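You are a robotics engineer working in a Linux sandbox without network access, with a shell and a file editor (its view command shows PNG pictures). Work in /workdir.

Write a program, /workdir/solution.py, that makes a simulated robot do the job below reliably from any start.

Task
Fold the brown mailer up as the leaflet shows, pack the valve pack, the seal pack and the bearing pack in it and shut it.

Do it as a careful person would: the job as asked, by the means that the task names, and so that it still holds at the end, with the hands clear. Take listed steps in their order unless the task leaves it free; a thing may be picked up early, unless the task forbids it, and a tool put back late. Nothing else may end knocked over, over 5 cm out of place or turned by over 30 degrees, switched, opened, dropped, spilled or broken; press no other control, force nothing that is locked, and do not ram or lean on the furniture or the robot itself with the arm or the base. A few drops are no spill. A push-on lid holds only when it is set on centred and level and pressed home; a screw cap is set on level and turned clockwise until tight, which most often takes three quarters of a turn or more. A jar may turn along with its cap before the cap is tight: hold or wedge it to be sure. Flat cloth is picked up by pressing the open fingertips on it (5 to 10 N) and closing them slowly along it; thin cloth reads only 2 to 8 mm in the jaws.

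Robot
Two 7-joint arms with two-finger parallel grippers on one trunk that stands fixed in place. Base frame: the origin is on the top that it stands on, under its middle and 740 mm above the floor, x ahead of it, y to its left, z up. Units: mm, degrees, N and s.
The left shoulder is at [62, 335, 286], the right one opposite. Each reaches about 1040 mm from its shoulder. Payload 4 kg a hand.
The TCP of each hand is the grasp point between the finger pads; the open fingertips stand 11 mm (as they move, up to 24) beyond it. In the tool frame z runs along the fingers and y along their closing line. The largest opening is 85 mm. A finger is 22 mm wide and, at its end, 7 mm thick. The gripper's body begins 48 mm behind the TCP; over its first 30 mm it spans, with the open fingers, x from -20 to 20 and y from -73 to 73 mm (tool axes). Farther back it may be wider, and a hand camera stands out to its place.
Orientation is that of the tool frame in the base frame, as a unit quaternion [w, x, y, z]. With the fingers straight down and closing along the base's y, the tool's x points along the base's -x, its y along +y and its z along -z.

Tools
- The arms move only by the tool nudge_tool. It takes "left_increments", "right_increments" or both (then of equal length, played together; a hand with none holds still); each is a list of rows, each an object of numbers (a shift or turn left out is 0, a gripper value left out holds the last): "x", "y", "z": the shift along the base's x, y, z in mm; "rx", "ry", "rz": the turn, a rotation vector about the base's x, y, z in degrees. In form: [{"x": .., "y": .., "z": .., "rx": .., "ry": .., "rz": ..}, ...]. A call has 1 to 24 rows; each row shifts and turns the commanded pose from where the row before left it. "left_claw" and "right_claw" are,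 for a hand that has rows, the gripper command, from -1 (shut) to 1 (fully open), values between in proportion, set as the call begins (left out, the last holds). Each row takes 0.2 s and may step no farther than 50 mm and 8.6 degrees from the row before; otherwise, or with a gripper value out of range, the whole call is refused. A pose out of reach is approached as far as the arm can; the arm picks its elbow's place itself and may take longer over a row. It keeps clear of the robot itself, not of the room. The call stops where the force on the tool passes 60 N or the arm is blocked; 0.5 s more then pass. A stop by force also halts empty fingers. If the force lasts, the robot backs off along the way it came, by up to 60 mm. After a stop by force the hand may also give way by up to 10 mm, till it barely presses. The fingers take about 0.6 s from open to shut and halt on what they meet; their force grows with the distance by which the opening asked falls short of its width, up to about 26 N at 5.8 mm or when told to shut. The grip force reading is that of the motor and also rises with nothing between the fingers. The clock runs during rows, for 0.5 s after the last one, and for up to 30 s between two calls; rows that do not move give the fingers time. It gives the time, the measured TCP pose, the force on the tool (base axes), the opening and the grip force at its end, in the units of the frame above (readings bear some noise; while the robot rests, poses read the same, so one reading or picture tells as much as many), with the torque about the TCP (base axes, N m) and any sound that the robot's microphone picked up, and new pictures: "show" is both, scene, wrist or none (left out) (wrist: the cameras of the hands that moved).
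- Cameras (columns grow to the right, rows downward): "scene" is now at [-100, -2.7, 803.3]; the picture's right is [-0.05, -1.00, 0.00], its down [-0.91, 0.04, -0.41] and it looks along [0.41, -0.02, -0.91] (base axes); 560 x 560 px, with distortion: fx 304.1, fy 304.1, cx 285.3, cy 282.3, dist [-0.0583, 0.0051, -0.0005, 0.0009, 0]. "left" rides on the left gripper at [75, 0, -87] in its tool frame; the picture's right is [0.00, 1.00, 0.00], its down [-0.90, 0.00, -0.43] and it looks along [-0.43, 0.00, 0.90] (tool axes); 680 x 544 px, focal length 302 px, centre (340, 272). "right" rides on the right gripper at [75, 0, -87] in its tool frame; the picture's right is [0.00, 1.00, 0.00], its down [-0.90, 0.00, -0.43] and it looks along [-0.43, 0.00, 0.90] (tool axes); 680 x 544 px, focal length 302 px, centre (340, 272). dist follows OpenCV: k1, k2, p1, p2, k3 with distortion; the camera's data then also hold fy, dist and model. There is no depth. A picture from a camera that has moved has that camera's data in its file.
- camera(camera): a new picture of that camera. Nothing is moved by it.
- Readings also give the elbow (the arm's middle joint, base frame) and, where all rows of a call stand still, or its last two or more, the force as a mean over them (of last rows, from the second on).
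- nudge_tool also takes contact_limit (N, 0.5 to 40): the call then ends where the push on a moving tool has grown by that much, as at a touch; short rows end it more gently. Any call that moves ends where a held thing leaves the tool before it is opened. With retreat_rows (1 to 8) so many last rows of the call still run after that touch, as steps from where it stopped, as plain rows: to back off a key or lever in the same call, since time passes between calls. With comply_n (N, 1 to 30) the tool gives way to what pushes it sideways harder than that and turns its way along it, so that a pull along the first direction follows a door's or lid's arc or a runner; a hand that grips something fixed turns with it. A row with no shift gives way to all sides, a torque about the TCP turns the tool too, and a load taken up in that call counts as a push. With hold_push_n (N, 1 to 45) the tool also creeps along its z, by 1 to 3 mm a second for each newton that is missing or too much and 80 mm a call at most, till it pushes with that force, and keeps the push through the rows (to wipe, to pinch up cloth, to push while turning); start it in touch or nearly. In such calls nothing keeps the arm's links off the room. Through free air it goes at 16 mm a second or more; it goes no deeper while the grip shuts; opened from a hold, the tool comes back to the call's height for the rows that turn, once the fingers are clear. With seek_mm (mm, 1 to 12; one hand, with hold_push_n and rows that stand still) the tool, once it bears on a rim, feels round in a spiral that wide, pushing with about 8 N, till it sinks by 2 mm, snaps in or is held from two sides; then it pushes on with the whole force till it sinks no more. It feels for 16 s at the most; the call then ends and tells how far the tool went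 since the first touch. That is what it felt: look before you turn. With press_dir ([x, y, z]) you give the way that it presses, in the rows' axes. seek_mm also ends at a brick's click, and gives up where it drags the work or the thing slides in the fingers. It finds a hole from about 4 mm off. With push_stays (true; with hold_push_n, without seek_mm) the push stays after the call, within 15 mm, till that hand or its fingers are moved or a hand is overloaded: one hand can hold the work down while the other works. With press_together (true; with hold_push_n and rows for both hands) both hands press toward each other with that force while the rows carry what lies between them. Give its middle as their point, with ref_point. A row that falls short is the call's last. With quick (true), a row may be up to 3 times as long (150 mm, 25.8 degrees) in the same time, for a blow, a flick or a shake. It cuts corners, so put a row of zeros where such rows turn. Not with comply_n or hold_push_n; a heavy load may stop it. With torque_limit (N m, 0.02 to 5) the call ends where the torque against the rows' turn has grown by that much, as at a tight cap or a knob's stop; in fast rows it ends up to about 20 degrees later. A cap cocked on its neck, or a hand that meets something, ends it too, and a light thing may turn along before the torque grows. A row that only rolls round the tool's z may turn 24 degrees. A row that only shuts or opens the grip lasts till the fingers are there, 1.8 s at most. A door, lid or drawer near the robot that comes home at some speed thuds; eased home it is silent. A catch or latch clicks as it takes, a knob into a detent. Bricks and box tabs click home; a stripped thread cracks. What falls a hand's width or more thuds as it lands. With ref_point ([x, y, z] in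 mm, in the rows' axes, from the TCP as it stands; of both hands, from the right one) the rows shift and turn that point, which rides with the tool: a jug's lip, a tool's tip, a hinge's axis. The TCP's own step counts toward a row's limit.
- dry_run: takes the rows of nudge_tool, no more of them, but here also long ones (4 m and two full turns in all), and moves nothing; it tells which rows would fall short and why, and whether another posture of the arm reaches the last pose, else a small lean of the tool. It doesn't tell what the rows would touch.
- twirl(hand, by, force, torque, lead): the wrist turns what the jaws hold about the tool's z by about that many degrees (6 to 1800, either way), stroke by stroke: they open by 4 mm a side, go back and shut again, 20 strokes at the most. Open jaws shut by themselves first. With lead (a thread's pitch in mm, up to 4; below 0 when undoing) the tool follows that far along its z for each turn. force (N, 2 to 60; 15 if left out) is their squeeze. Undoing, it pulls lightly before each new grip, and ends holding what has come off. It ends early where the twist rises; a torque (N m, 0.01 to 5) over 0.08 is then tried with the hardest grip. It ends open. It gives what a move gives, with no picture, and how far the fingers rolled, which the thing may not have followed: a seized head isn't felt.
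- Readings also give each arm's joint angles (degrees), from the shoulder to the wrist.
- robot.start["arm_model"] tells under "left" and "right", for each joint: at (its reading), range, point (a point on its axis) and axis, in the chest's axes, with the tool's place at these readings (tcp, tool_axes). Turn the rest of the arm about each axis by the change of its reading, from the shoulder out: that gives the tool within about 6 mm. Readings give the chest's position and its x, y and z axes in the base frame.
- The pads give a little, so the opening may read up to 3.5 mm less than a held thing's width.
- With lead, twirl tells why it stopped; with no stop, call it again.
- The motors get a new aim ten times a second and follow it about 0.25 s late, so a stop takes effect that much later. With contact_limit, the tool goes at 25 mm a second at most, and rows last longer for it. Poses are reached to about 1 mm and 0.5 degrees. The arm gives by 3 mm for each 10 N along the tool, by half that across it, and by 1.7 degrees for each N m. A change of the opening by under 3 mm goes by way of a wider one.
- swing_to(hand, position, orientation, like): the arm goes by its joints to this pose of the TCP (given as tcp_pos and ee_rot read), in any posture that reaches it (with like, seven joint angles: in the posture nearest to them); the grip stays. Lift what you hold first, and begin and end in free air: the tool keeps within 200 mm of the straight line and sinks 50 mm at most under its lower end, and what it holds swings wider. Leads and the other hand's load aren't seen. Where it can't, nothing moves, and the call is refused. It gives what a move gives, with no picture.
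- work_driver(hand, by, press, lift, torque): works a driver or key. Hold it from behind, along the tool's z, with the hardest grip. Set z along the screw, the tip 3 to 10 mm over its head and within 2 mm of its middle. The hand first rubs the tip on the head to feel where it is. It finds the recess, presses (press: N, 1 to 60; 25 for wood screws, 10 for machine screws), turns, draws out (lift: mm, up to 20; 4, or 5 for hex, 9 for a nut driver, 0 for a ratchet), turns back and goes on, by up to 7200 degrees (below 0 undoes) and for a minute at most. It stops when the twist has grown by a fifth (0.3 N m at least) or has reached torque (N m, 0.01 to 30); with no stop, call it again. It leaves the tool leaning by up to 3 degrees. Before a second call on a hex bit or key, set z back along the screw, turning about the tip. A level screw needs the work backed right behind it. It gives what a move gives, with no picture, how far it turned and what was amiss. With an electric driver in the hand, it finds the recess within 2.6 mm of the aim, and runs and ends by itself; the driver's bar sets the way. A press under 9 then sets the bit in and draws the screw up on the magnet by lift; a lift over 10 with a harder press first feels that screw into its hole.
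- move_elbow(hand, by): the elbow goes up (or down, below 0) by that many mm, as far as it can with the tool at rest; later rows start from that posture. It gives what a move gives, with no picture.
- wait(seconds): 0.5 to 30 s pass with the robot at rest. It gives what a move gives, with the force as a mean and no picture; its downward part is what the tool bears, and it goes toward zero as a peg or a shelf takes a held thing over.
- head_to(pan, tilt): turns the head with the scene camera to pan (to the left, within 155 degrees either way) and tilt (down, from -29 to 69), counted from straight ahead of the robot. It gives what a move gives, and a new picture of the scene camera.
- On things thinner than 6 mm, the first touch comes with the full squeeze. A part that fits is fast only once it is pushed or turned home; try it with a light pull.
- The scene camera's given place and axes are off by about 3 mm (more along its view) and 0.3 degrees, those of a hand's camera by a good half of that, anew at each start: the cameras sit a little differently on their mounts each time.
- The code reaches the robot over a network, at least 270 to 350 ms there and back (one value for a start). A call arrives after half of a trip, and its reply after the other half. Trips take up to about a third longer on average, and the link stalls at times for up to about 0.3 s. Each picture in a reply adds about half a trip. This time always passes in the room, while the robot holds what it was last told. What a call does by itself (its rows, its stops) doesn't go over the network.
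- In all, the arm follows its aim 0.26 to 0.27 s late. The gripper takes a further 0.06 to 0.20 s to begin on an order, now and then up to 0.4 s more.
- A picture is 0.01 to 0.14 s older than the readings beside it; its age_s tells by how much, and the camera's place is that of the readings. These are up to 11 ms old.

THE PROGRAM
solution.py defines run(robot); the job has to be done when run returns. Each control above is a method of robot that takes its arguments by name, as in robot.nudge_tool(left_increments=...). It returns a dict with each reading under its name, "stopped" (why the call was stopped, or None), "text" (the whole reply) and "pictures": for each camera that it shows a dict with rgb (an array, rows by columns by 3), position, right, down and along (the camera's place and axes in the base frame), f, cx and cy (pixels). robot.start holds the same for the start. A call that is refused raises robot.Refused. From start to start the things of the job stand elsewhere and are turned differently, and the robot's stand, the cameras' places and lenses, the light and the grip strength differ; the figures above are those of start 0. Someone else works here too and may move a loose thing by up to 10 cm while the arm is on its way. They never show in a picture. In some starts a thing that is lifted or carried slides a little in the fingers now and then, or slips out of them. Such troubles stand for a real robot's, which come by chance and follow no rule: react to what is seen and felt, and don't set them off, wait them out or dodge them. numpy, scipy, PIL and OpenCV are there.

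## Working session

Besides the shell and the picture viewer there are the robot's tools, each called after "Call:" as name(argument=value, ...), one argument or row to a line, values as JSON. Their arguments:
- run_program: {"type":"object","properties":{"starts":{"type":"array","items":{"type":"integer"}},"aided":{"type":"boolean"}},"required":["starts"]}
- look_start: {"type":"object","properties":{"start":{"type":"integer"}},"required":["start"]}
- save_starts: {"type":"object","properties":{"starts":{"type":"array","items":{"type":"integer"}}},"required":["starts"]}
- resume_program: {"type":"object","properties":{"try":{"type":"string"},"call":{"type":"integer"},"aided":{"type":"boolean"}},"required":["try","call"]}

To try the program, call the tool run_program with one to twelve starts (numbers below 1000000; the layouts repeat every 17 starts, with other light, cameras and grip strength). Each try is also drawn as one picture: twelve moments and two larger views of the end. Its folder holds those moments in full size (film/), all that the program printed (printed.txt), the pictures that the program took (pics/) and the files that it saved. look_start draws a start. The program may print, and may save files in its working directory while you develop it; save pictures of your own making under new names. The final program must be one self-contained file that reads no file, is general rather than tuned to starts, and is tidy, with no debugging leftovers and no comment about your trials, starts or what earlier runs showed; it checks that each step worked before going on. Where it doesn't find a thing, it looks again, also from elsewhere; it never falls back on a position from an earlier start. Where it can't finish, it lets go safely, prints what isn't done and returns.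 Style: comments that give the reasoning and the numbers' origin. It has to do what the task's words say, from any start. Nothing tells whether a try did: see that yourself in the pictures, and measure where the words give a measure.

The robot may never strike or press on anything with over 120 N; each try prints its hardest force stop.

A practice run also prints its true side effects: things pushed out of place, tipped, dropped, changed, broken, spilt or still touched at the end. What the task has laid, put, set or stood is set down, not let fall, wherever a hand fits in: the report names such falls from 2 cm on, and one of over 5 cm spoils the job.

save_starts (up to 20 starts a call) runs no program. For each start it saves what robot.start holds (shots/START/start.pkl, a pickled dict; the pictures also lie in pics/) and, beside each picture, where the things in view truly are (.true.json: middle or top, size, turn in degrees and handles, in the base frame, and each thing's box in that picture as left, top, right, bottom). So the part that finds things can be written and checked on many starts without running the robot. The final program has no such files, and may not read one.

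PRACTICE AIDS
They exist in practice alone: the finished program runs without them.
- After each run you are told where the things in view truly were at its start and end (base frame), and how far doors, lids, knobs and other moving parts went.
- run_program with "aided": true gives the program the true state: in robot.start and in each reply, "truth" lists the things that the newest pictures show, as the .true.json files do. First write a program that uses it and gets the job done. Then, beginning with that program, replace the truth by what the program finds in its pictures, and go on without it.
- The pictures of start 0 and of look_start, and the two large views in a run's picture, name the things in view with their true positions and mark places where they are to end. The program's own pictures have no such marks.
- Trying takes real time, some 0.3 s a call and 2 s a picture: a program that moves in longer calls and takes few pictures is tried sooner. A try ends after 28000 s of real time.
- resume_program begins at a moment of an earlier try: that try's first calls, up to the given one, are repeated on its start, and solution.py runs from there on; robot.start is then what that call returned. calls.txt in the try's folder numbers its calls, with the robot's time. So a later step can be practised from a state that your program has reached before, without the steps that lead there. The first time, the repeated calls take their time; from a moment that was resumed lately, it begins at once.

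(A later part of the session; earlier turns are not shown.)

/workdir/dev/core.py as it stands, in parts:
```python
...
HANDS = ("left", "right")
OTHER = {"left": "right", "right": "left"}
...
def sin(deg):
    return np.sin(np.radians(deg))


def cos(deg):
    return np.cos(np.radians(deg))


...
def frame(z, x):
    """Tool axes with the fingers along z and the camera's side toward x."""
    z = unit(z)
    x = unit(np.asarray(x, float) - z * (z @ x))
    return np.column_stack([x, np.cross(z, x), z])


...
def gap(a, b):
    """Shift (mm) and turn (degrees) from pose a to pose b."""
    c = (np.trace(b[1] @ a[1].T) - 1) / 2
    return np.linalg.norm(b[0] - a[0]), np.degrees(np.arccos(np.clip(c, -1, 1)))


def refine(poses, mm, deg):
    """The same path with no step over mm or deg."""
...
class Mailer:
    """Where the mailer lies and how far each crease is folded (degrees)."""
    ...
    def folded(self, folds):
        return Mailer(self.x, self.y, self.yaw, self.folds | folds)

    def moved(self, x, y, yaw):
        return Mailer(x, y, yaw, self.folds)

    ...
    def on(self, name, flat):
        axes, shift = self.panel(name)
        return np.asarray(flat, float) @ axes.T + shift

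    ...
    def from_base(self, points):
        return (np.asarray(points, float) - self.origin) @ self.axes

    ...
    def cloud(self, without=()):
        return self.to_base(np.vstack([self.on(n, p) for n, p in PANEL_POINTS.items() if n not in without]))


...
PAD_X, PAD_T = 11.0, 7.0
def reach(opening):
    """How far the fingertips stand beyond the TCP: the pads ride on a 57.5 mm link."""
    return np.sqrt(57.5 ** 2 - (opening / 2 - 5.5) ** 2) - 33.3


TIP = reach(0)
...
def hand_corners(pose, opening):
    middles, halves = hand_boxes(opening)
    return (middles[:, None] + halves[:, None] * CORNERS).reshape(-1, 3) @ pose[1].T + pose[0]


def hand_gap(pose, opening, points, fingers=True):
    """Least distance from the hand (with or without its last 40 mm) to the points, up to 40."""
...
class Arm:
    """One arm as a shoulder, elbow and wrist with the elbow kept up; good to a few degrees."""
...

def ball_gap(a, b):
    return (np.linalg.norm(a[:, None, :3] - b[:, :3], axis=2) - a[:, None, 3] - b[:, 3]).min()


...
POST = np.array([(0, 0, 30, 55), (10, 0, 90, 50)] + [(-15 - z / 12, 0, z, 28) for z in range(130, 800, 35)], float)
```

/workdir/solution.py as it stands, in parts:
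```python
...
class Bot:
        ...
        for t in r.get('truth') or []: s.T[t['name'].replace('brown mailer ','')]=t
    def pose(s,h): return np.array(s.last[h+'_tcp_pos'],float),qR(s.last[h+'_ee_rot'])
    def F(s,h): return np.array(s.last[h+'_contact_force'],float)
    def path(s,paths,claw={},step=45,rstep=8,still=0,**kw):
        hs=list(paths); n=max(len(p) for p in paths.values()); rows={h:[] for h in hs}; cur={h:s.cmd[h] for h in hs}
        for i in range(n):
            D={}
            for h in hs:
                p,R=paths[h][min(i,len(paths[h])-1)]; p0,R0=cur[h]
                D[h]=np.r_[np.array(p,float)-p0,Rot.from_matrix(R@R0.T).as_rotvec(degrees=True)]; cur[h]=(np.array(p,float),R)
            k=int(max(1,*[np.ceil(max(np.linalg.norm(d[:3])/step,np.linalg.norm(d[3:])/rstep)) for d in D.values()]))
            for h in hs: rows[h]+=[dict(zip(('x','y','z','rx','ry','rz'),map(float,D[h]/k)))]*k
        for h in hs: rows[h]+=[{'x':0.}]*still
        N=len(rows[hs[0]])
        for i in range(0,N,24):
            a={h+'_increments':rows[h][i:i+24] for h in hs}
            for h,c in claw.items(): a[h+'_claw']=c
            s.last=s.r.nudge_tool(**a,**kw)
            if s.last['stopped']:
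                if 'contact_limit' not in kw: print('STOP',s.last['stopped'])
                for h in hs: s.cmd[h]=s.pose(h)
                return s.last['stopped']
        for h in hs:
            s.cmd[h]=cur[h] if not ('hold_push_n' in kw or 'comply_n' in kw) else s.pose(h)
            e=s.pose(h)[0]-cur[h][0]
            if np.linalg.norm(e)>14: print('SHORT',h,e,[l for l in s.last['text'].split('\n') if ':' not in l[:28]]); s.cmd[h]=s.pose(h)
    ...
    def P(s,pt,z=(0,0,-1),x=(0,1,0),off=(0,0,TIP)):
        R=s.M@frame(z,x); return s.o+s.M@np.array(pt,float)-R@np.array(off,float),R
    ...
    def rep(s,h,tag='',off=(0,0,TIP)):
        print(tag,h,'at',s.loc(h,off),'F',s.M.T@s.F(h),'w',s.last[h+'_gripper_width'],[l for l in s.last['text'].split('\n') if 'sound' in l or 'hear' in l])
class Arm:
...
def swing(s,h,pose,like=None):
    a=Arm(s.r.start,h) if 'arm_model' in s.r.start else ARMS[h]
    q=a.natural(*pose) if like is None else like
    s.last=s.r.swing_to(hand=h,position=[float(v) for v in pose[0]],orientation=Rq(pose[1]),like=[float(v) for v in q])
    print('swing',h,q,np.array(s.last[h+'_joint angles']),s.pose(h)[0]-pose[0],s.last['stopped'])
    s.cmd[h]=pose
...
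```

```bash
cd /workdir; cat > dev/rig.py <<'EOF'


class Trouble(Exception):
    """A step did not work and cannot be put right."""


class Rig:
    """Both arms: keeps their commanded poses, plays paths and plans free moves."""

    def __init__(self, robot):
        self.robot, self.reply = robot, robot.start
        self.arms = {h: Arm(robot.start, h) for h in HANDS}
        self.aim = {h: self.pose(h) for h in HANDS}
        self.opening = {h: 85.0 for h in HANDS}
        self.fixed = POST
        self.pressing = set()

    # -- readings

    def pose(self, hand):
        w, x, y, z = self.reply[hand + "_ee_rot"]
        return np.array(self.reply[hand + "_tcp_pos"], float), Rotation.from_quat([x, y, z, w]).as_matrix()

    def point(self, hand, part):
        place, axes = self.pose(hand)
        return place + axes @ np.asarray(part, float)

    def force(self, hand):
        return np.array(self.reply[hand + "_contact_force"], float)

    def width(self, hand):
        return self.reply[hand + "_gripper_width"]

    def picture(self, camera):
        return self.robot.camera(camera=camera)["pictures"][camera]

    # -- plain moves

    def play(self, paths, grip=None, step=45.0, swivel=8.0, rest=0, **options):
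        """Run the hands through their poses side by side. True if something stopped them."""
        hands = list(paths)
        rows, at = {h: [] for h in hands}, {h: self.aim[h] for h in hands}
        for k in range(max(map(len, paths.values()))):
            goal = {h: paths[h][min(k, len(paths[h]) - 1)] for h in hands}
            n = int(max(1, *np.ceil([np.divide(gap(at[h], goal[h]), (step, swivel)).max() - 1e-6 for h in hands])))
            for h in hands:
                spin = Rotation.from_matrix(goal[h][1] @ at[h][1].T).as_rotvec(degrees=True)
                values = np.concatenate([goal[h][0] - at[h][0], spin]) / n
                rows[h] += [dict(zip(("x", "y", "z", "rx", "ry", "rz"), values.tolist()))] * n
            at = goal
        for h in hands:
            rows[h] += [{"x": 0.0}] * rest
        self.opening.update(grip or {})
        self.pressing -= set(hands)
        claws = {h + "_claw": float(np.clip(mm / 42.5 - 1, -1, 1)) for h, mm in (grip or {}).items()}
        for k in range(0, len(rows[hands[0]]), 24):
            self.reply = self.robot.nudge_tool(
                **{h + "_increments": rows[h][k:k + 24] for h in hands}, **claws, **options)
            if self.reply["stopped"] or "out of reach" in self.reply["text"]:
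                self.aim.update({h: self.pose(h) for h in hands})
                return True
        self.aim.update(at)
        return False

    def move(self, hand, poses, grip=None, **options):
        return self.play({hand: poses}, None if grip is None else {hand: grip}, **options)

    def press(self, hand, newtons):
        """Press along the fingers, and keep pressing while the other hand works."""
        self.move(hand, [self.aim[hand]], rest=3, hold_push_n=newtons, push_stays=True)
        self.aim[hand] = self.pose(hand)
        self.pressing.add(hand)

    def swing(self, hand, pose):
        """Go by the joints to the elbow-up posture that the plans assume."""
        x, y, z, w = Rotation.from_matrix(pose[1]).as_quat().tolist()
        self.reply = self.robot.swing_to(hand=hand, position=pose[0].tolist(), orientation=[w, x, y, z],
                                         like=self.arms[hand].joints(pose)[0].tolist())
        self.aim[hand] = self.pose(hand) if self.reply["stopped"] else pose

    # -- planning

    def survey(self, hand, poses, opening):
        """Least joint slack along a path, and the arm's balls at each pose."""
        arm, slack, balls, last = self.arms[hand], 90.0, [], None
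        for pose in poses:
            found = arm.joints(pose)
            # A roll joint that jumps by half a turn has run through its end stop.
            if found is None or (last is not None and np.abs(found[0] - last).max() > 150):
                return -90.0, []
            last = found[0]
            slack = min(slack, arm.slack(last))
            balls.append(arm.balls(pose, opening, *found[1:]))
        return slack, balls

    def free_path(self, hand, start, goal, other, cloud, opening):
        """A way up, across by the joints and down that clears the card, the room and the other arm."""
        arm = self.arms[hand]
        for height in (0, 130, 200, 290, 360):
            ends = [(np.array([*p[:2], max(p[2], height)]), axes) for p, axes in (start, goal)]
            joints = [arm.joints(pose) for pose in ends]
            if joints[0] is None or joints[1] is None:
                continue
            a, b = joints[0][0], joints[1][0]
            across = [arm.pose(a + t * (b - a)) for t in np.linspace(0, 1, 41)]
            path = refine([start, *across, goal], 20, 8)
            slack, balls = self.survey(hand, path, opening)
            if not balls:
                continue
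            # The two ends are given; in between nothing may come much nearer than there.
            room = np.array([[hand_gap(p, opening, cloud), ball_gap(b[7:], self.fixed), ball_gap(b, other),
                              hand_corners(p, opening)[:, 2].min()] for p, b in zip(path, balls)])
            if (room >= np.minimum((18, 15, 15, 40), np.minimum(room[0], room[-1]) - 2)).all():
                return thin(path)

    def travel(self, goals, cloud, grip=None):
        """Bring one hand or both through free air to their goals."""
        wide = {h: max(self.opening[h], (grip or {}).get(h, 0)) for h in HANDS}
        still = lambda h, pose: self.survey(h, [pose], wide[h])[1][0]
        for legs in self.orders(goals):
            at, paths = dict(self.aim), []
            for h, goal in legs:
                path = self.free_path(h, at[h], goal, still(OTHER[h], at[OTHER[h]]), cloud, wide[h])
                if path is None:
                    break
                at[h] = goal
                paths.append((h, path))
            else:
                break
        else:
            raise Trouble("no free way for the arms")
        moves = [{h: path[1:]} for h, path in paths]
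        if len(paths) == 2 and paths[0][0] != paths[1][0]:
            (a, one), (b, two) = paths
            first, second = self.survey(a, one, wide[a])[1], self.survey(b, two, wide[b])[1]
            # Start the second arm as early as it stays clear of the first.
            for wait in range(0, len(one), 2):
                if all(ball_gap(first[min(k, len(one) - 1)], second[np.clip(k - wait, 0, len(two) - 1)]) > 20
                       for k in range(1, max(len(one), len(two) + wait) - 1)):
                    moves = [{a: one[1:], b: (two[:1] * wait + two)[1:]}]
                    break
        for paths in moves:
            if self.play(paths, {h: mm for h, mm in (grip or {}).items() if h in paths}):
                raise Trouble("an arm was stopped on its way")
        for h, goal in goals.items():
            if gap(self.pose(h), goal)[0] > 2.5:
                self.aim[h] = self.pose(h)

    def orders(self, goals):
        """Orders in which the hands can go: directly, or with one of them drawn back first."""
        yield from itertools.permutations(goals.items())
        for h in HANDS:
            if h not in self.pressing or h in goals:
                rest = [(o, pose) for o, pose in goals.items() if o != h]
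                yield [(h, self.parked(h)), *rest, *([(h, goals[h])] if h in goals else [])]

    def parked(self, hand):
        """High up, a hand's length in front of its own shoulder and a little inward."""
        side = np.sign(self.arms[hand].shoulder[1])
        return self.arms[hand].shoulder * (1, 1, 0) + (260, -60 * side, 330), frame(-W, U)


def thin(path):
    """Drop poses from a fine path so that the rest are about one full row apart."""
    out = [path[0]]
    for k in range(1, len(path) - 1):
        shift, angle = gap(out[-1], path[k + 1])
        bend = np.linalg.norm(path[k][0] - out[-1][0]) + np.linalg.norm(path[k + 1][0] - path[k][0]) - shift
        if shift > 45 or angle > 8 or bend > 3:
            out.append(path[k])
    return out + [path[-1]]
EOF
cat > dev/mock.py <<'EOF'
# offline stand-in for the robot: kinematics only
import pickle, json, numpy as np
from scipy.spatial.transform import Rotation
class Mock:
    class Refused(Exception): pass
    def __init__(s,n,ns):
        s.ns=ns; s.start=pickle.load(open(f'/workdir/shots/{n}/start.pkl','rb')); s.t=0; s.calls=0; s.pics=0
        T={}
        for c in ('scene','left','right'):
            for t in json.load(open(f'/workdir/shots/{n}/pics/000_{c}.true.json'))['things']: T[t['name']]=t
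        s.start['truth']=list(T.values())
        s.arms={h:ns['Arm'](s.start,h) for h in ('left','right')}
        s.P={}; s.w={'left':85,'right':85}
        for h in s.arms:
            w,x,y,z=s.start[h+'_ee_rot']; s.P[h]=(np.array(s.start[h+'_tcp_pos']),Rotation.from_quat([x,y,z,w]).as_matrix())
    def reply(s,stopped=None):
        r=dict(s.start); r['stopped']=stopped; r['text']=''; r['time_s']=s.t; s.calls+=1
        for h,(p,R) in s.P.items():
            x,y,z,w=Rotation.from_matrix(R).as_quat(); r[h+'_tcp_pos']=list(p); r[h+'_ee_rot']=[w,x,y,z]; r[h+'_gripper_width']=s.w[h]
            j=s.arms[h].joints(s.P[h])
            if j: r[h+'_joint angles']=list(j[0]); r[h+'_elbow']=list(j[1])
        return r
    def nudge_tool(s,**k):
        n=0; worst={}
        for h in s.P:
            if h+'_claw' in k: s.w[h]=(k[h+'_claw']+1)*42.5
            n=max(n,len(k.get(h+'_increments',[])))
        assert 1<=n<=24
        stop=None
        if 'contact_limit' in k and getattr(s,'touch',True): n=max(1,int(n*.7)); stop='touch'
        for i in range(n):
            B={}
            for h in s.P:
                if h+'_increments' in k:
                    r=k[h+'_increments'][i]; d=np.array([r.get(a,0) for a in ('x','y','z','rx','ry','rz')])
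                    assert np.linalg.norm(d[:3])<=50 and np.linalg.norm(d[3:])<=8.6
                    s.P[h]=(s.P[h][0]+d[:3],Rotation.from_rotvec(d[3:],degrees=True).as_matrix()@s.P[h][1])
                j=s.arms[h].joints(s.P[h])
                if j is None: worst[h+' reach']=(-99,); continue
                sl=s.arms[h].slack(j[0])
                if sl<2: worst[h]=min(worst.get(h,(99,)),(round(sl),str(j[0].round())))
                B[h]=s.arms[h].balls(s.P[h],s.w[h],*j[1:])
                g=s.ns['ball_gap'](B[h][7:],s.ns['POST'])
                if g<3: worst[h+' post']=min(worst.get(h+' post',(99,)),(round(g),))
            if len(B)==2:
                g=s.ns['ball_gap'](*B.values())
                if g<3: worst['arms']=min(worst.get('arms',(99,)),(round(g),))
        s.t+=n*.2+.9
        if worst: print('!! MOCK call',s.calls,worst)
        return s.reply(stop)
    def swing_to(s,hand,position,orientation,like=None):
        w,x,y,z=orientation; s.P[hand]=(np.array(position),Rotation.from_quat([x,y,z,w]).as_matrix()); s.t+=5; return s.reply()
    def wait(s,seconds): s.t+=seconds; return s.reply()
    def head_to(s,pan,tilt): s.t+=1.5; s.pics+=1; return s.reply()
    def camera(s,camera): s.t+=.4; s.pics+=1; return s.reply()
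if __name__=='__main__':
    import sys,time
    for n in sys.argv[1:]:
        ns={'MOCK':True}; exec(compile(open('/workdir/solution.py').read(),'solution.py','exec'),ns)
        m=Mock(int(n),ns); t=time.time(); ns['run'](m); print('start',n,'sim',round(m.t),'calls',m.calls,'pics',m.pics,'cpu',round(time.time()-t,1))
EOF
cat > dev/dbg.py <<'EOF'

# ---- development helpers (not part of the final program)
from PIL import Image
import pickle
np.set_printoptions(precision=1,suppress=True,linewidth=200)
MOCK=globals().get('MOCK',False)
NAMES={'front wall':'front','back wall':'back','lid':'lid','tuck flap':'tuck'}
for _s,_n in ((1,'right'),(-1,'left')):
    for _a,_b in (('front ear','front ear'),('back ear','back ear'),('outer wall','outer'),('wall top','top'),('inner wall','inner'),('lid wing','wing')): NAMES[f'{_n} {_a}']=(_b,_s)
def short(n): return n if isinstance(n,str) else ''.join(w[0] for w in n[0].split())+'+-'[n[1]<0]
def true_mailer(reply,old=None,show=True):
    T={t['name'].replace('brown mailer ',''):t for t in reply.get('truth') or []}
    folds={NAMES[n]:t['now'] for n,t in T.items() if n in NAMES}
    m=T.get('brown mailer')
    if show and not MOCK: print('  TRUE',m and (m['centre'],m['yaw'],m['tilt']),' '.join(f'{short(n)}={a}' for n,a in sorted(folds.items(),key=lambda t:short(t[0])) if abs(a)>.7))
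    if MOCK and old is not None: return old
    if m is None: return old.folded(folds)
    return Mailer(*m['centre'][:2],m['yaw'],(old.folds if old else {})|folds)
def peek(rig,m,camera='scene',name=None):
    r=rig.robot.camera(camera=camera)
    if name and not MOCK: Image.fromarray(r['pictures'][camera]['rgb']).save(name+'.png')
    return true_mailer(r,m)
def rep(rig,m,h,tag,part=(0,0,TIP)):
    extra=[l for l in rig.reply['text'].split('\n') if any(w in l for w in ('sound','hear','click','reach','itself','crack'))]
    if not MOCK: print(tag,h[0],m.from_base(rig.point(h,part)),'F',rig.force(h)@m.axes,'w',rig.width(h),*extra)
EOF
cat > dev/e1.py <<'EOF'
def hold(rig,m,h,pt,axes,N=25):
    part=(0,0,TIP); P=lambda w:m.pose((*pt,w),axes,part)
    rig.move(h,[P(9)]); rig.move(h,[P(-2)],contact_limit=3,step=4); rig.press(h,N); rep(rig,m,h,'hold')
def run(robot):
    rig=Rig(robot); m=true_mailer(robot.start)
    # drag with two open fingertips
    A=frame(-W,-V); part=(0,0,reach(85))
    rig.travel({'right':m.pose((0,0,40),A,part),'left':rig.parked('left')},m.cloud())
    rig.move('right',[m.pose((0,0,9),A,part)]); rig.move('right',[m.pose((0,0,-2),A,part)],contact_limit=3,step=4); rep(rig,m,'right','touch',part)
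    g=m.moved(335,0,90); w=m.from_base(rig.point('right',part))[2]
    rig.move('right',[rig.aim['right']]*3+[g.pose((0,0,w),A,part)],step=12,swivel=3,hold_push_n=10); rep(rig,g,'right','dragged',part)
    rig.aim['right']=rig.pose('right')
    H=frame((sin(10),-0,-cos(10)),-U)
    rig.move('right',[g.pose((0,0,40),A,part)]); m=peek(rig,g)
    E=(-PAD_X,0,TIP); A=frame(-W,-V); L=lambda v,w,u=30:m.pose((u,v,w),A,E)
    H=frame((0,0,-1),-U)
    rig.travel({'right':m.pose((0,45,40),H,(0,0,TIP)),'left':L(-136,40)},m.cloud(),{'left':0,'right':0})
    hold(rig,m,'right',(0,45),H)
    rig.move('left',[L(-135,5),L(-135,1)]); rig.move('left',[L(-124,1)],contact_limit=3,step=2); rep(rig,m,'left','edge',E)
    v0=m.from_base(rig.point('left',E))[1]; r=-66.5-v0-3
    rig.move('left',[L(v0-.5,-.5),L(v0+3,-.5),L(v0+3,-.5)]+[L(-66.5-r*cos(a),-.5+r*sin(a)-a/12) for a in (3,7,12,18,25,32,40)]+[L(-100,40),L(-85,42)]); rep(rig,m,'left','up',E)
    def F(a,r=52):
        p=m.folded({'front':a}).on('front',(30+.8*max(0,a-90),-66.5-r,0)); return m.pose(p,A,E)
    def fold(a): rig.move('left',[F(b) for b in np.linspace(90,a,4)],rest=2); rep(rig,m,'left',f'f{a}',E)
    def off(): rig.move('left',[F(95),L(-115,45)]); peek(rig,m)
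    fold(91); robot.wait(seconds=12); rig.move('left',[F(91)],rest=2); rep(rig,m,'left','relaxed',E); off()
    fold(136); off()
    fold(150); peek(rig,m); robot.wait(seconds=8); off()
    # bend back
    B=frame(-W,-V); Eb=(PAD_X,0,TIP)
    rig.move('left',[L(-115,85,80),L(-30,85,80),L(-30,45,80)])
    rig.move('left',[m.pose(m.folded({'front':a}).on('front',(80,-66.5-50,3)),B,Eb) for a in (80,60,45,30)],rest=2); rep(rig,m,'left','back',Eb)
    rig.move('left',[L(-50,85,80)]); peek(rig,m)
EOF
cat dev/core.py dev/rig.py dev/dbg.py dev/e1.py > solution.py; python3 dev/mock.py 12
```

```text
!! MOCK call 22 {'arms': (2,)}
start 12 sim 71 calls 31 pics 6 cpu 0.8
```

```bash
cd /workdir && ls -la . dev runs && cat dev/core.py
```

```text
.:
total 60
drwxr-xr-x  7 agent agent  4096 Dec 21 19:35 .
drwxr-xr-x 22 root  root   4096 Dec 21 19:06 ..
drwxr-xr-x  2 agent agent  4096 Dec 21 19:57 dev
drwxr-xr-x  2 agent agent  4096 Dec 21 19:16 pics
drwxr-xr-x 12 agent agent  4096 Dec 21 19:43 runs
drwxr-xr-x 19 agent agent  4096 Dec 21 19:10 shots
-rw-r--r--  1 agent agent 24646 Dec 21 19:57 solution.py
drwxr-xr-x  3 agent agent  4096 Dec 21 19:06 start0

dev:
total 68
drwxr-xr-x 2 agent agent  4096 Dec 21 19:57 .
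drwxr-xr-x 7 agent agent  4096 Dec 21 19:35 ..
-rw-r--r-- 1 agent agent  1833 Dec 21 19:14 base0.py
-rw-r--r-- 1 agent agent  3674 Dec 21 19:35 base1.py
-rw-r--r-- 1 agent agent 12593 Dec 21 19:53 core.py
-rw-r--r-- 1 agent agent  1627 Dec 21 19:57 dbg.py
-rw-r--r-- 1 agent agent  2287 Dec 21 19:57 e1.py
-rw-r--r-- 1 agent agent  1009 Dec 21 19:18 grip.py
-rw-r--r-- 1 agent agent  2247 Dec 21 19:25 kin.py
-rw-r--r-- 1 agent agent  3318 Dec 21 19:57 mock.py
-rw-r--r-- 1 agent agent  1339 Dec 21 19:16 rect.py
-rw-r--r-- 1 agent agent  8139 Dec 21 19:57 rig.py
-rw-r--r-- 1 agent agent  1020 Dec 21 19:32 top.py

runs:
total 48
drwxr-xr-x 12 agent agent 4096 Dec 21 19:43 .
drwxr-xr-x  7 agent agent 4096 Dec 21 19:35 ..
drwxr-xr-x  4 agent agent 4096 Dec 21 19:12 002_start6
drwxr-xr-x  4 agent agent 4096 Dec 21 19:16 003_start12
drwxr-xr-x  4 agent agent 4096 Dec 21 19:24 004_start12
drwxr-xr-x  4 agent agent 4096 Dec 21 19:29 005_start12
drwxr-xr-x  4 agent agent 4096 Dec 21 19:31 006_start12
drwxr-xr-x  4 agent agent 4096 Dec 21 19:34 007_start12
drwxr-xr-x  4 agent agent 4096 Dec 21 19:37 008_start12
drwxr-xr-x  4 agent agent 4096 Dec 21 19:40 009_start12
drwxr-xr-x  4 agent agent 4096 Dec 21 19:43 010_start12
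drwxr-xr-x  4 agent agent 4096 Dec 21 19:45 011_start12
import itertools

import cv2
import numpy as np
from scipy.spatial.transform import Rotation

HANDS = ("left", "right")
OTHER = {"left": "right", "right": "left"}
U, V, W = np.eye(3)


# ---------------------------------------------------------------- geometry

def sin(deg):
    return np.sin(np.radians(deg))


def cos(deg):
    return np.cos(np.radians(deg))


def unit(v):
    v = np.asarray(v, float)
    return v / np.linalg.norm(v)


def turn(axis, deg):
    """Rotation matrix about a unit axis (Rodrigues)."""
    x, y, z = axis
    k = np.array([[0, -z, y], [z, 0, -x], [-y, x, 0]], float)
    return np.eye(3) + sin(deg) * k + (1 - cos(deg)) * k @ k


def frame(z, x):
    """Tool axes with the fingers along z and the camera's side toward x."""
    z = unit(z)
    x = unit(np.asarray(x, float) - z * (z @ x))
    return np.column_stack([x, np.cross(z, x), z])


def heading(deg):
    return np.array([cos(deg), sin(deg), 0.0])


def wrap(deg):
    return (deg + 180) % 360 - 180


def between(a, b, t):
    """The pose (place, axes) at share t of the way from pose a to pose b."""
    step = Rotation.from_matrix(b[1] @ a[1].T).as_rotvec()
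    return a[0] + t * (b[0] - a[0]), Rotation.from_rotvec(t * step).as_matrix() @ a[1]


def gap(a, b):
    """Shift (mm) and turn (degrees) from pose a to pose b."""
    c = (np.trace(b[1] @ a[1].T) - 1) / 2
    return np.linalg.norm(b[0] - a[0]), np.degrees(np.arccos(np.clip(c, -1, 1)))


def refine(poses, mm, deg):
    """The same path with no step over mm or deg."""
    out = [poses[0]]
    for a, b in zip(poses, poses[1:]):
        shift, angle = gap(a, b)
        n = int(max(1, np.ceil(shift / mm), np.ceil(angle / deg)))
        out += [between(a, b, k / n) for k in range(1, n)] + [b]
    return out


# -------------------------------------------------------------- the mailer
# Mailer frame: origin under the floor's middle, u along the floor, v toward
# the lid, w up. Outlines are those of the flat blank in mm, measured in
# rectified hand-camera pictures. The card is 3 mm thick and bends about its
# middle layer.

CARD = 3.0
HINGE_W = CARD / 2
FLOOR_U, FLOOR_V = 108.0, 66.5
WALL_U, FRONT_V, BACK_V = 105.3, 129.5, 129.2
OUTER_U, TOP_U, INNER_U = 171.7, 178.0, 239.0
LID_U, LID_V, WING_U, TUCK_V = 97.0, 259.0, 150.7, 315.5


def mirrored(half):
    return half + [(-u, v) for u, v in half[::-1]]


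def make_panels():
    """name: (parent, point on the crease, axis that folds it inward, outline)."""
    panels = {
        "floor": (None, None, None, mirrored([(FLOOR_U, -FLOOR_V), (FLOOR_U, FLOOR_V)])),
        "front": ("floor", (0, -FLOOR_V), -U, mirrored(
            [(4, -120.3), (8.5, -124), (10, -FRONT_V), (WALL_U, -FRONT_V), (WALL_U, -FLOOR_V)])),
        "back": ("floor", (0, FLOOR_V), U, mirrored([(WALL_U, FLOOR_V), (WALL_U, BACK_V)])),
        "lid": ("back", (0, BACK_V), U, mirrored([(LID_U, BACK_V), (LID_U, LID_V)])),
        "tuck": ("lid", (0, LID_V), U, mirrored(
            [(92.5, LID_V), (92.5, 298), (90, 306.5), (84, 313), (76, TUCK_V)])),
    }
    ear = [(WALL_U, 70.3), (163.5, 70.3), (167.3, 74), (167.3, 111.5), (143, 124.5), (WALL_U, 127.3)]
    tabs = [(INNER_U, 22.5), (242, 24.5), (242, 45.5), (INNER_U, 47.5)]
    inner = [(INNER_U, 60.7), (TOP_U, 63.2)]
    sides = {
        "front ear": ("front", WALL_U, [(u, -v) for u, v in ear]),
        "back ear": ("back", WALL_U, ear),
        "outer": ("floor", FLOOR_U, [(FLOOR_U, -67.5), (OUTER_U, -67.5), (OUTER_U, 67.5), (FLOOR_U, 67.5)]),
        "top": ("outer", OUTER_U, [(OUTER_U, -63.3), (TOP_U, -63.3), (TOP_U, 63.3), (OUTER_U, 63.3)]),
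        "inner": ("top", TOP_U, [(u, -v) for u, v in (tabs + inner)[::-1]] + tabs + inner),
        "wing": ("lid", LID_U, [(LID_U, 131.5), (110, 135), (125, 146), (138, 162), (WING_U, 186),
                                (WING_U, 233.5), (LID_U, 251.5)]),
    }
    for s in (1, -1):
        for name, (parent, at, outline) in sides.items():
            parent = parent if parent in panels else (parent, s)
            panels[name, s] = (parent, (s * at, 0), -s * V, [(s * u, v) for u, v in outline])
    return panels


def fill(outline, pitch):
    """Points on a flat outline and inside it, about pitch apart, in the middle layer."""
    ring = np.array(outline, np.float32)
    points = [a + (b - a) * t for a, b in zip(ring, np.roll(ring, -1, 0))
              for t in np.arange(0, 1, 1 / np.ceil(np.linalg.norm(b - a) / pitch))]
    low, high = ring.min(0), ring.max(0)
    points += [(u, v) for u in np.arange(low[0], high[0], pitch) for v in np.arange(low[1], high[1], pitch)
               if cv2.pointPolygonTest(ring, (float(u), float(v)), True) > pitch / 2]
    return np.column_stack([np.array(points), np.full(len(points), HINGE_W)])


PANELS = make_panels()
PANEL_POINTS = {name: fill(panel[3], 10) for name, panel in PANELS.items()}


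class Mailer:
    """Where the mailer lies and how far each crease is folded (degrees)."""

    def __init__(self, x, y, yaw, folds=None):
        self.x, self.y, self.yaw = x, y, yaw
        self.origin = np.array([x, y, 0.0])
        self.axes = turn(W, yaw)
        self.folds = {name: 0.0 for name in PANELS} | (folds or {})
        self.placed = {}

    def folded(self, folds):
        return Mailer(self.x, self.y, self.yaw, self.folds | folds)

    def moved(self, x, y, yaw):
        return Mailer(x, y, yaw, self.folds)

    def panel(self, name):
        """Turn and shift that take a point of the flat blank to the mailer frame."""
        if name not in self.placed:
            parent, at, axis, _ = PANELS[name]
            if parent is None:
                self.placed[name] = np.eye(3), np.zeros(3)
            else:
                axes, shift = self.panel(parent)
                fold, at = turn(axis, self.folds[name]), np.array([*at, HINGE_W])
                self.placed[name] = axes @ fold, shift + axes @ (at - fold @ at)
        return self.placed[name]

    def on(self, name, flat):
        axes, shift = self.panel(name)
        return np.asarray(flat, float) @ axes.T + shift

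    def to_base(self, points):
        return np.asarray(points, float) @ self.axes.T + self.origin

    def from_base(self, points):
        return (np.asarray(points, float) - self.origin) @ self.axes

    def pose(self, point, axes, part):
        """The TCP pose that puts a part of the tool, with these axes, on a point (mailer frame)."""
        axes = self.axes @ axes
        return self.to_base(point) - axes @ np.asarray(part, float), axes

    def cloud(self, without=()):
        return self.to_base(np.vstack([self.on(n, p) for n, p in PANEL_POINTS.items() if n not in without]))


# ---------------------------------------------------------------- the robot

PAD_X, PAD_T = 11.0, 7.0


def reach(opening):
    """How far the fingertips stand beyond the TCP: the pads ride on a 57.5 mm link."""
    return np.sqrt(57.5 ** 2 - (opening / 2 - 5.5) ** 2) - 33.3


TIP = reach(0)


def hand_boxes(opening):
    """The hand as boxes (middles, half sizes) in the tool frame, measured in pictures of it."""
    y, z, out = opening / 2, reach(opening), opening / 85
    boxes = [(-20, 20, -42, 42, -104, -48), (-38, 38, -38, 38, -160, -103), (-57, -30, -20, 20, -121, -83),
             (62, 101, -22, 22, -117, -80), (35, 85, -46, 46, -175, -135), (35, 70, -8, 8, -128, -100)]
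    for x, y0, y1, z0, z1 in [(PAD_X, y, y + PAD_T, z - 37, z), (PAD_X, y, y + 13, z - 40, z - 6),
                              (14, y, y + 22, z - 44, z - 25), (15, y, y + 33, z - 58, z - 42),
                              (20, y * 0.6, 48 + 28 * out, z - 76, z - 58),
                              (20, 0, 64 + 10 * out, -78 - 15 * out, z - 76)]:
        boxes += [(-x, x, y0, y1, z0, z1), (-x, x, -y1, -y0, z0, z1)]
    boxes = np.array(boxes, float)
    return (boxes[:, ::2] + boxes[:, 1::2]) / 2, (boxes[:, 1::2] - boxes[:, ::2]) / 2


CORNERS = np.array(list(itertools.product((-1, 1), repeat=3)), float)


def hand_corners(pose, opening):
    middles, halves = hand_boxes(opening)
    return (middles[:, None] + halves[:, None] * CORNERS).reshape(-1, 3) @ pose[1].T + pose[0]


def hand_gap(pose, opening, points, fingers=True):
    """Least distance from the hand (with or without its last 40 mm) to the points, up to 40."""
    middles, halves = hand_boxes(opening)
    if not fingers:
        keep = middles[:, 2] + halves[:, 2] < reach(opening) - 30
        middles, halves = middles[keep], halves[keep]
    local = (points - pose[0]) @ pose[1]
    local = local[(np.abs(local - (20, 0, -75)) < (120, 115, 140)).all(1)]
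    if not len(local):
        return 40.0
    beyond = np.abs(local[:, None] - middles) - halves
    return min(40.0, (np.linalg.norm(np.maximum(beyond, 0), axis=2) + np.minimum(beyond.max(2), 0)).min())


class Arm:
    """One arm as a shoulder, elbow and wrist with the elbow kept up; good to a few degrees."""
    RADIUS = 46.0

    def __init__(self, start, hand):
        model = start["arm_model"][hand]
        chest, origin = np.array(start["chest axes"]).T, np.array(start["chest position"])
        point = np.array(model["point"]) @ chest.T + origin
        self.shoulder = np.array([*point[0, :2], point[1, 2]])
        self.upper = np.linalg.norm(point[3] - point[1])
        self.fore = np.linalg.norm(point[5] - point[3])
        self.tool = np.linalg.norm(np.array(model["tcp"]) - model["point"][5])
        self.limits = np.array(model["range"], float)
        # The two arms are mirror images, so their roll joints count opposite ways.
        self.sense = np.sign(model["axis"][0][2])
        self.signs = np.array([self.sense, 1, -self.sense, 1, -self.sense, 1, -self.sense])

    def joints(self, pose):
        """Joint angles, elbow and wrist for a TCP pose; None if it is out of reach."""
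        wrist = pose[0] - self.tool * pose[1][:, 2]
        way = wrist - self.shoulder
        far = np.linalg.norm(way)
        c = (far ** 2 - self.upper ** 2 - self.fore ** 2) / (2 * self.upper * self.fore)
        if abs(c) >= 1:
            return None
        bend = np.degrees(np.arccos(c))
        swing = np.degrees(np.arctan2(way[1], way[0]))
        lean = np.degrees(np.arccos(way[2] / far) - np.arctan2(self.fore * sin(bend), self.upper + self.fore * c))
        m = (turn(W, swing) @ turn(V, lean + bend)).T @ pose[1]
        rest = np.degrees([np.arctan2(m[1, 2], m[0, 2]), np.arccos(np.clip(m[2, 2], -1, 1)),
                           np.arctan2(-m[2, 1], m[2, 0])])
        elbow = self.shoulder + self.upper * (sin(lean) * heading(swing) + cos(lean) * W)
        return np.array([swing, lean, 0, bend, *rest]) * self.signs, elbow, wrist

    def pose(self, joints):
        q = joints * self.signs
        upper = turn(W, q[0]) @ turn(V, q[1])
        fore = upper @ turn(W, q[2]) @ turn(V, q[3])
        axes = fore @ turn(W, q[4]) @ turn(V, q[5]) @ turn(W, q[6] + 180)
        return self.shoulder + self.upper * upper[:, 2] + self.fore * fore[:, 2] + self.tool * axes[:, 2], axes

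    def slack(self, q):
        """Degrees to the nearest joint limit or to a straight elbow or wrist, where the arm locks."""
        limits = np.minimum(q - self.limits[:, 0], self.limits[:, 1] - q) * (1, 1, 1, 2, 1, 1, 0.5)
        return min(limits.min(), q[3] - 12, q[5] - 8)

    def balls(self, pose, opening, elbow, wrist):
        """The whole arm as balls (x, y, z, radius)."""
        back = pose[0] - 150 * pose[1][:, 2]
        links = [np.linspace(a, b, n, endpoint=False) for a, b, n in
                 [(self.shoulder * (1, 1, 0.1), self.shoulder, 6), (self.shoulder, elbow, 10),
                  (elbow, wrist, 9), (wrist, back, 6)]]
        links = np.column_stack([np.vstack(links), np.full(31, self.RADIUS)])
        links[[6, 16], 3] = 65
        y, z = opening / 2, reach(opening)
        hand = np.array([(0, 0, -150, 42), (0, 0, -120, 42), (0, 0, -75, 32), (-44, 0, -102, 26),
                         (82, 0, -98, 28), (60, 24, -155, 30), (60, -24, -155, 30)]
                        + [(0, s * a, b, r) for s in (1, -1) for a, b, r in
                           [(48 + y / 4, -68, 24), (y + 16, z - 52, 21), (y + 6, z - 26, 14), (y + 4, z - 8, 13)]], float)
        hand[:, :3] = hand[:, :3] @ pose[1].T + pose[0]
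        return np.vstack([links, hand])


def ball_gap(a, b):
    return (np.linalg.norm(a[:, None, :3] - b[:, :3], axis=2) - a[:, None, 3] - b[:, 3]).min()


# The head's post: a foot 50 mm round the origin and a rod that leans back.
POST = np.array([(0, 0, 30, 55), (10, 0, 90, 50)] + [(-15 - z / 12, 0, z, 28) for z in range(130, 800, 35)], float)
```

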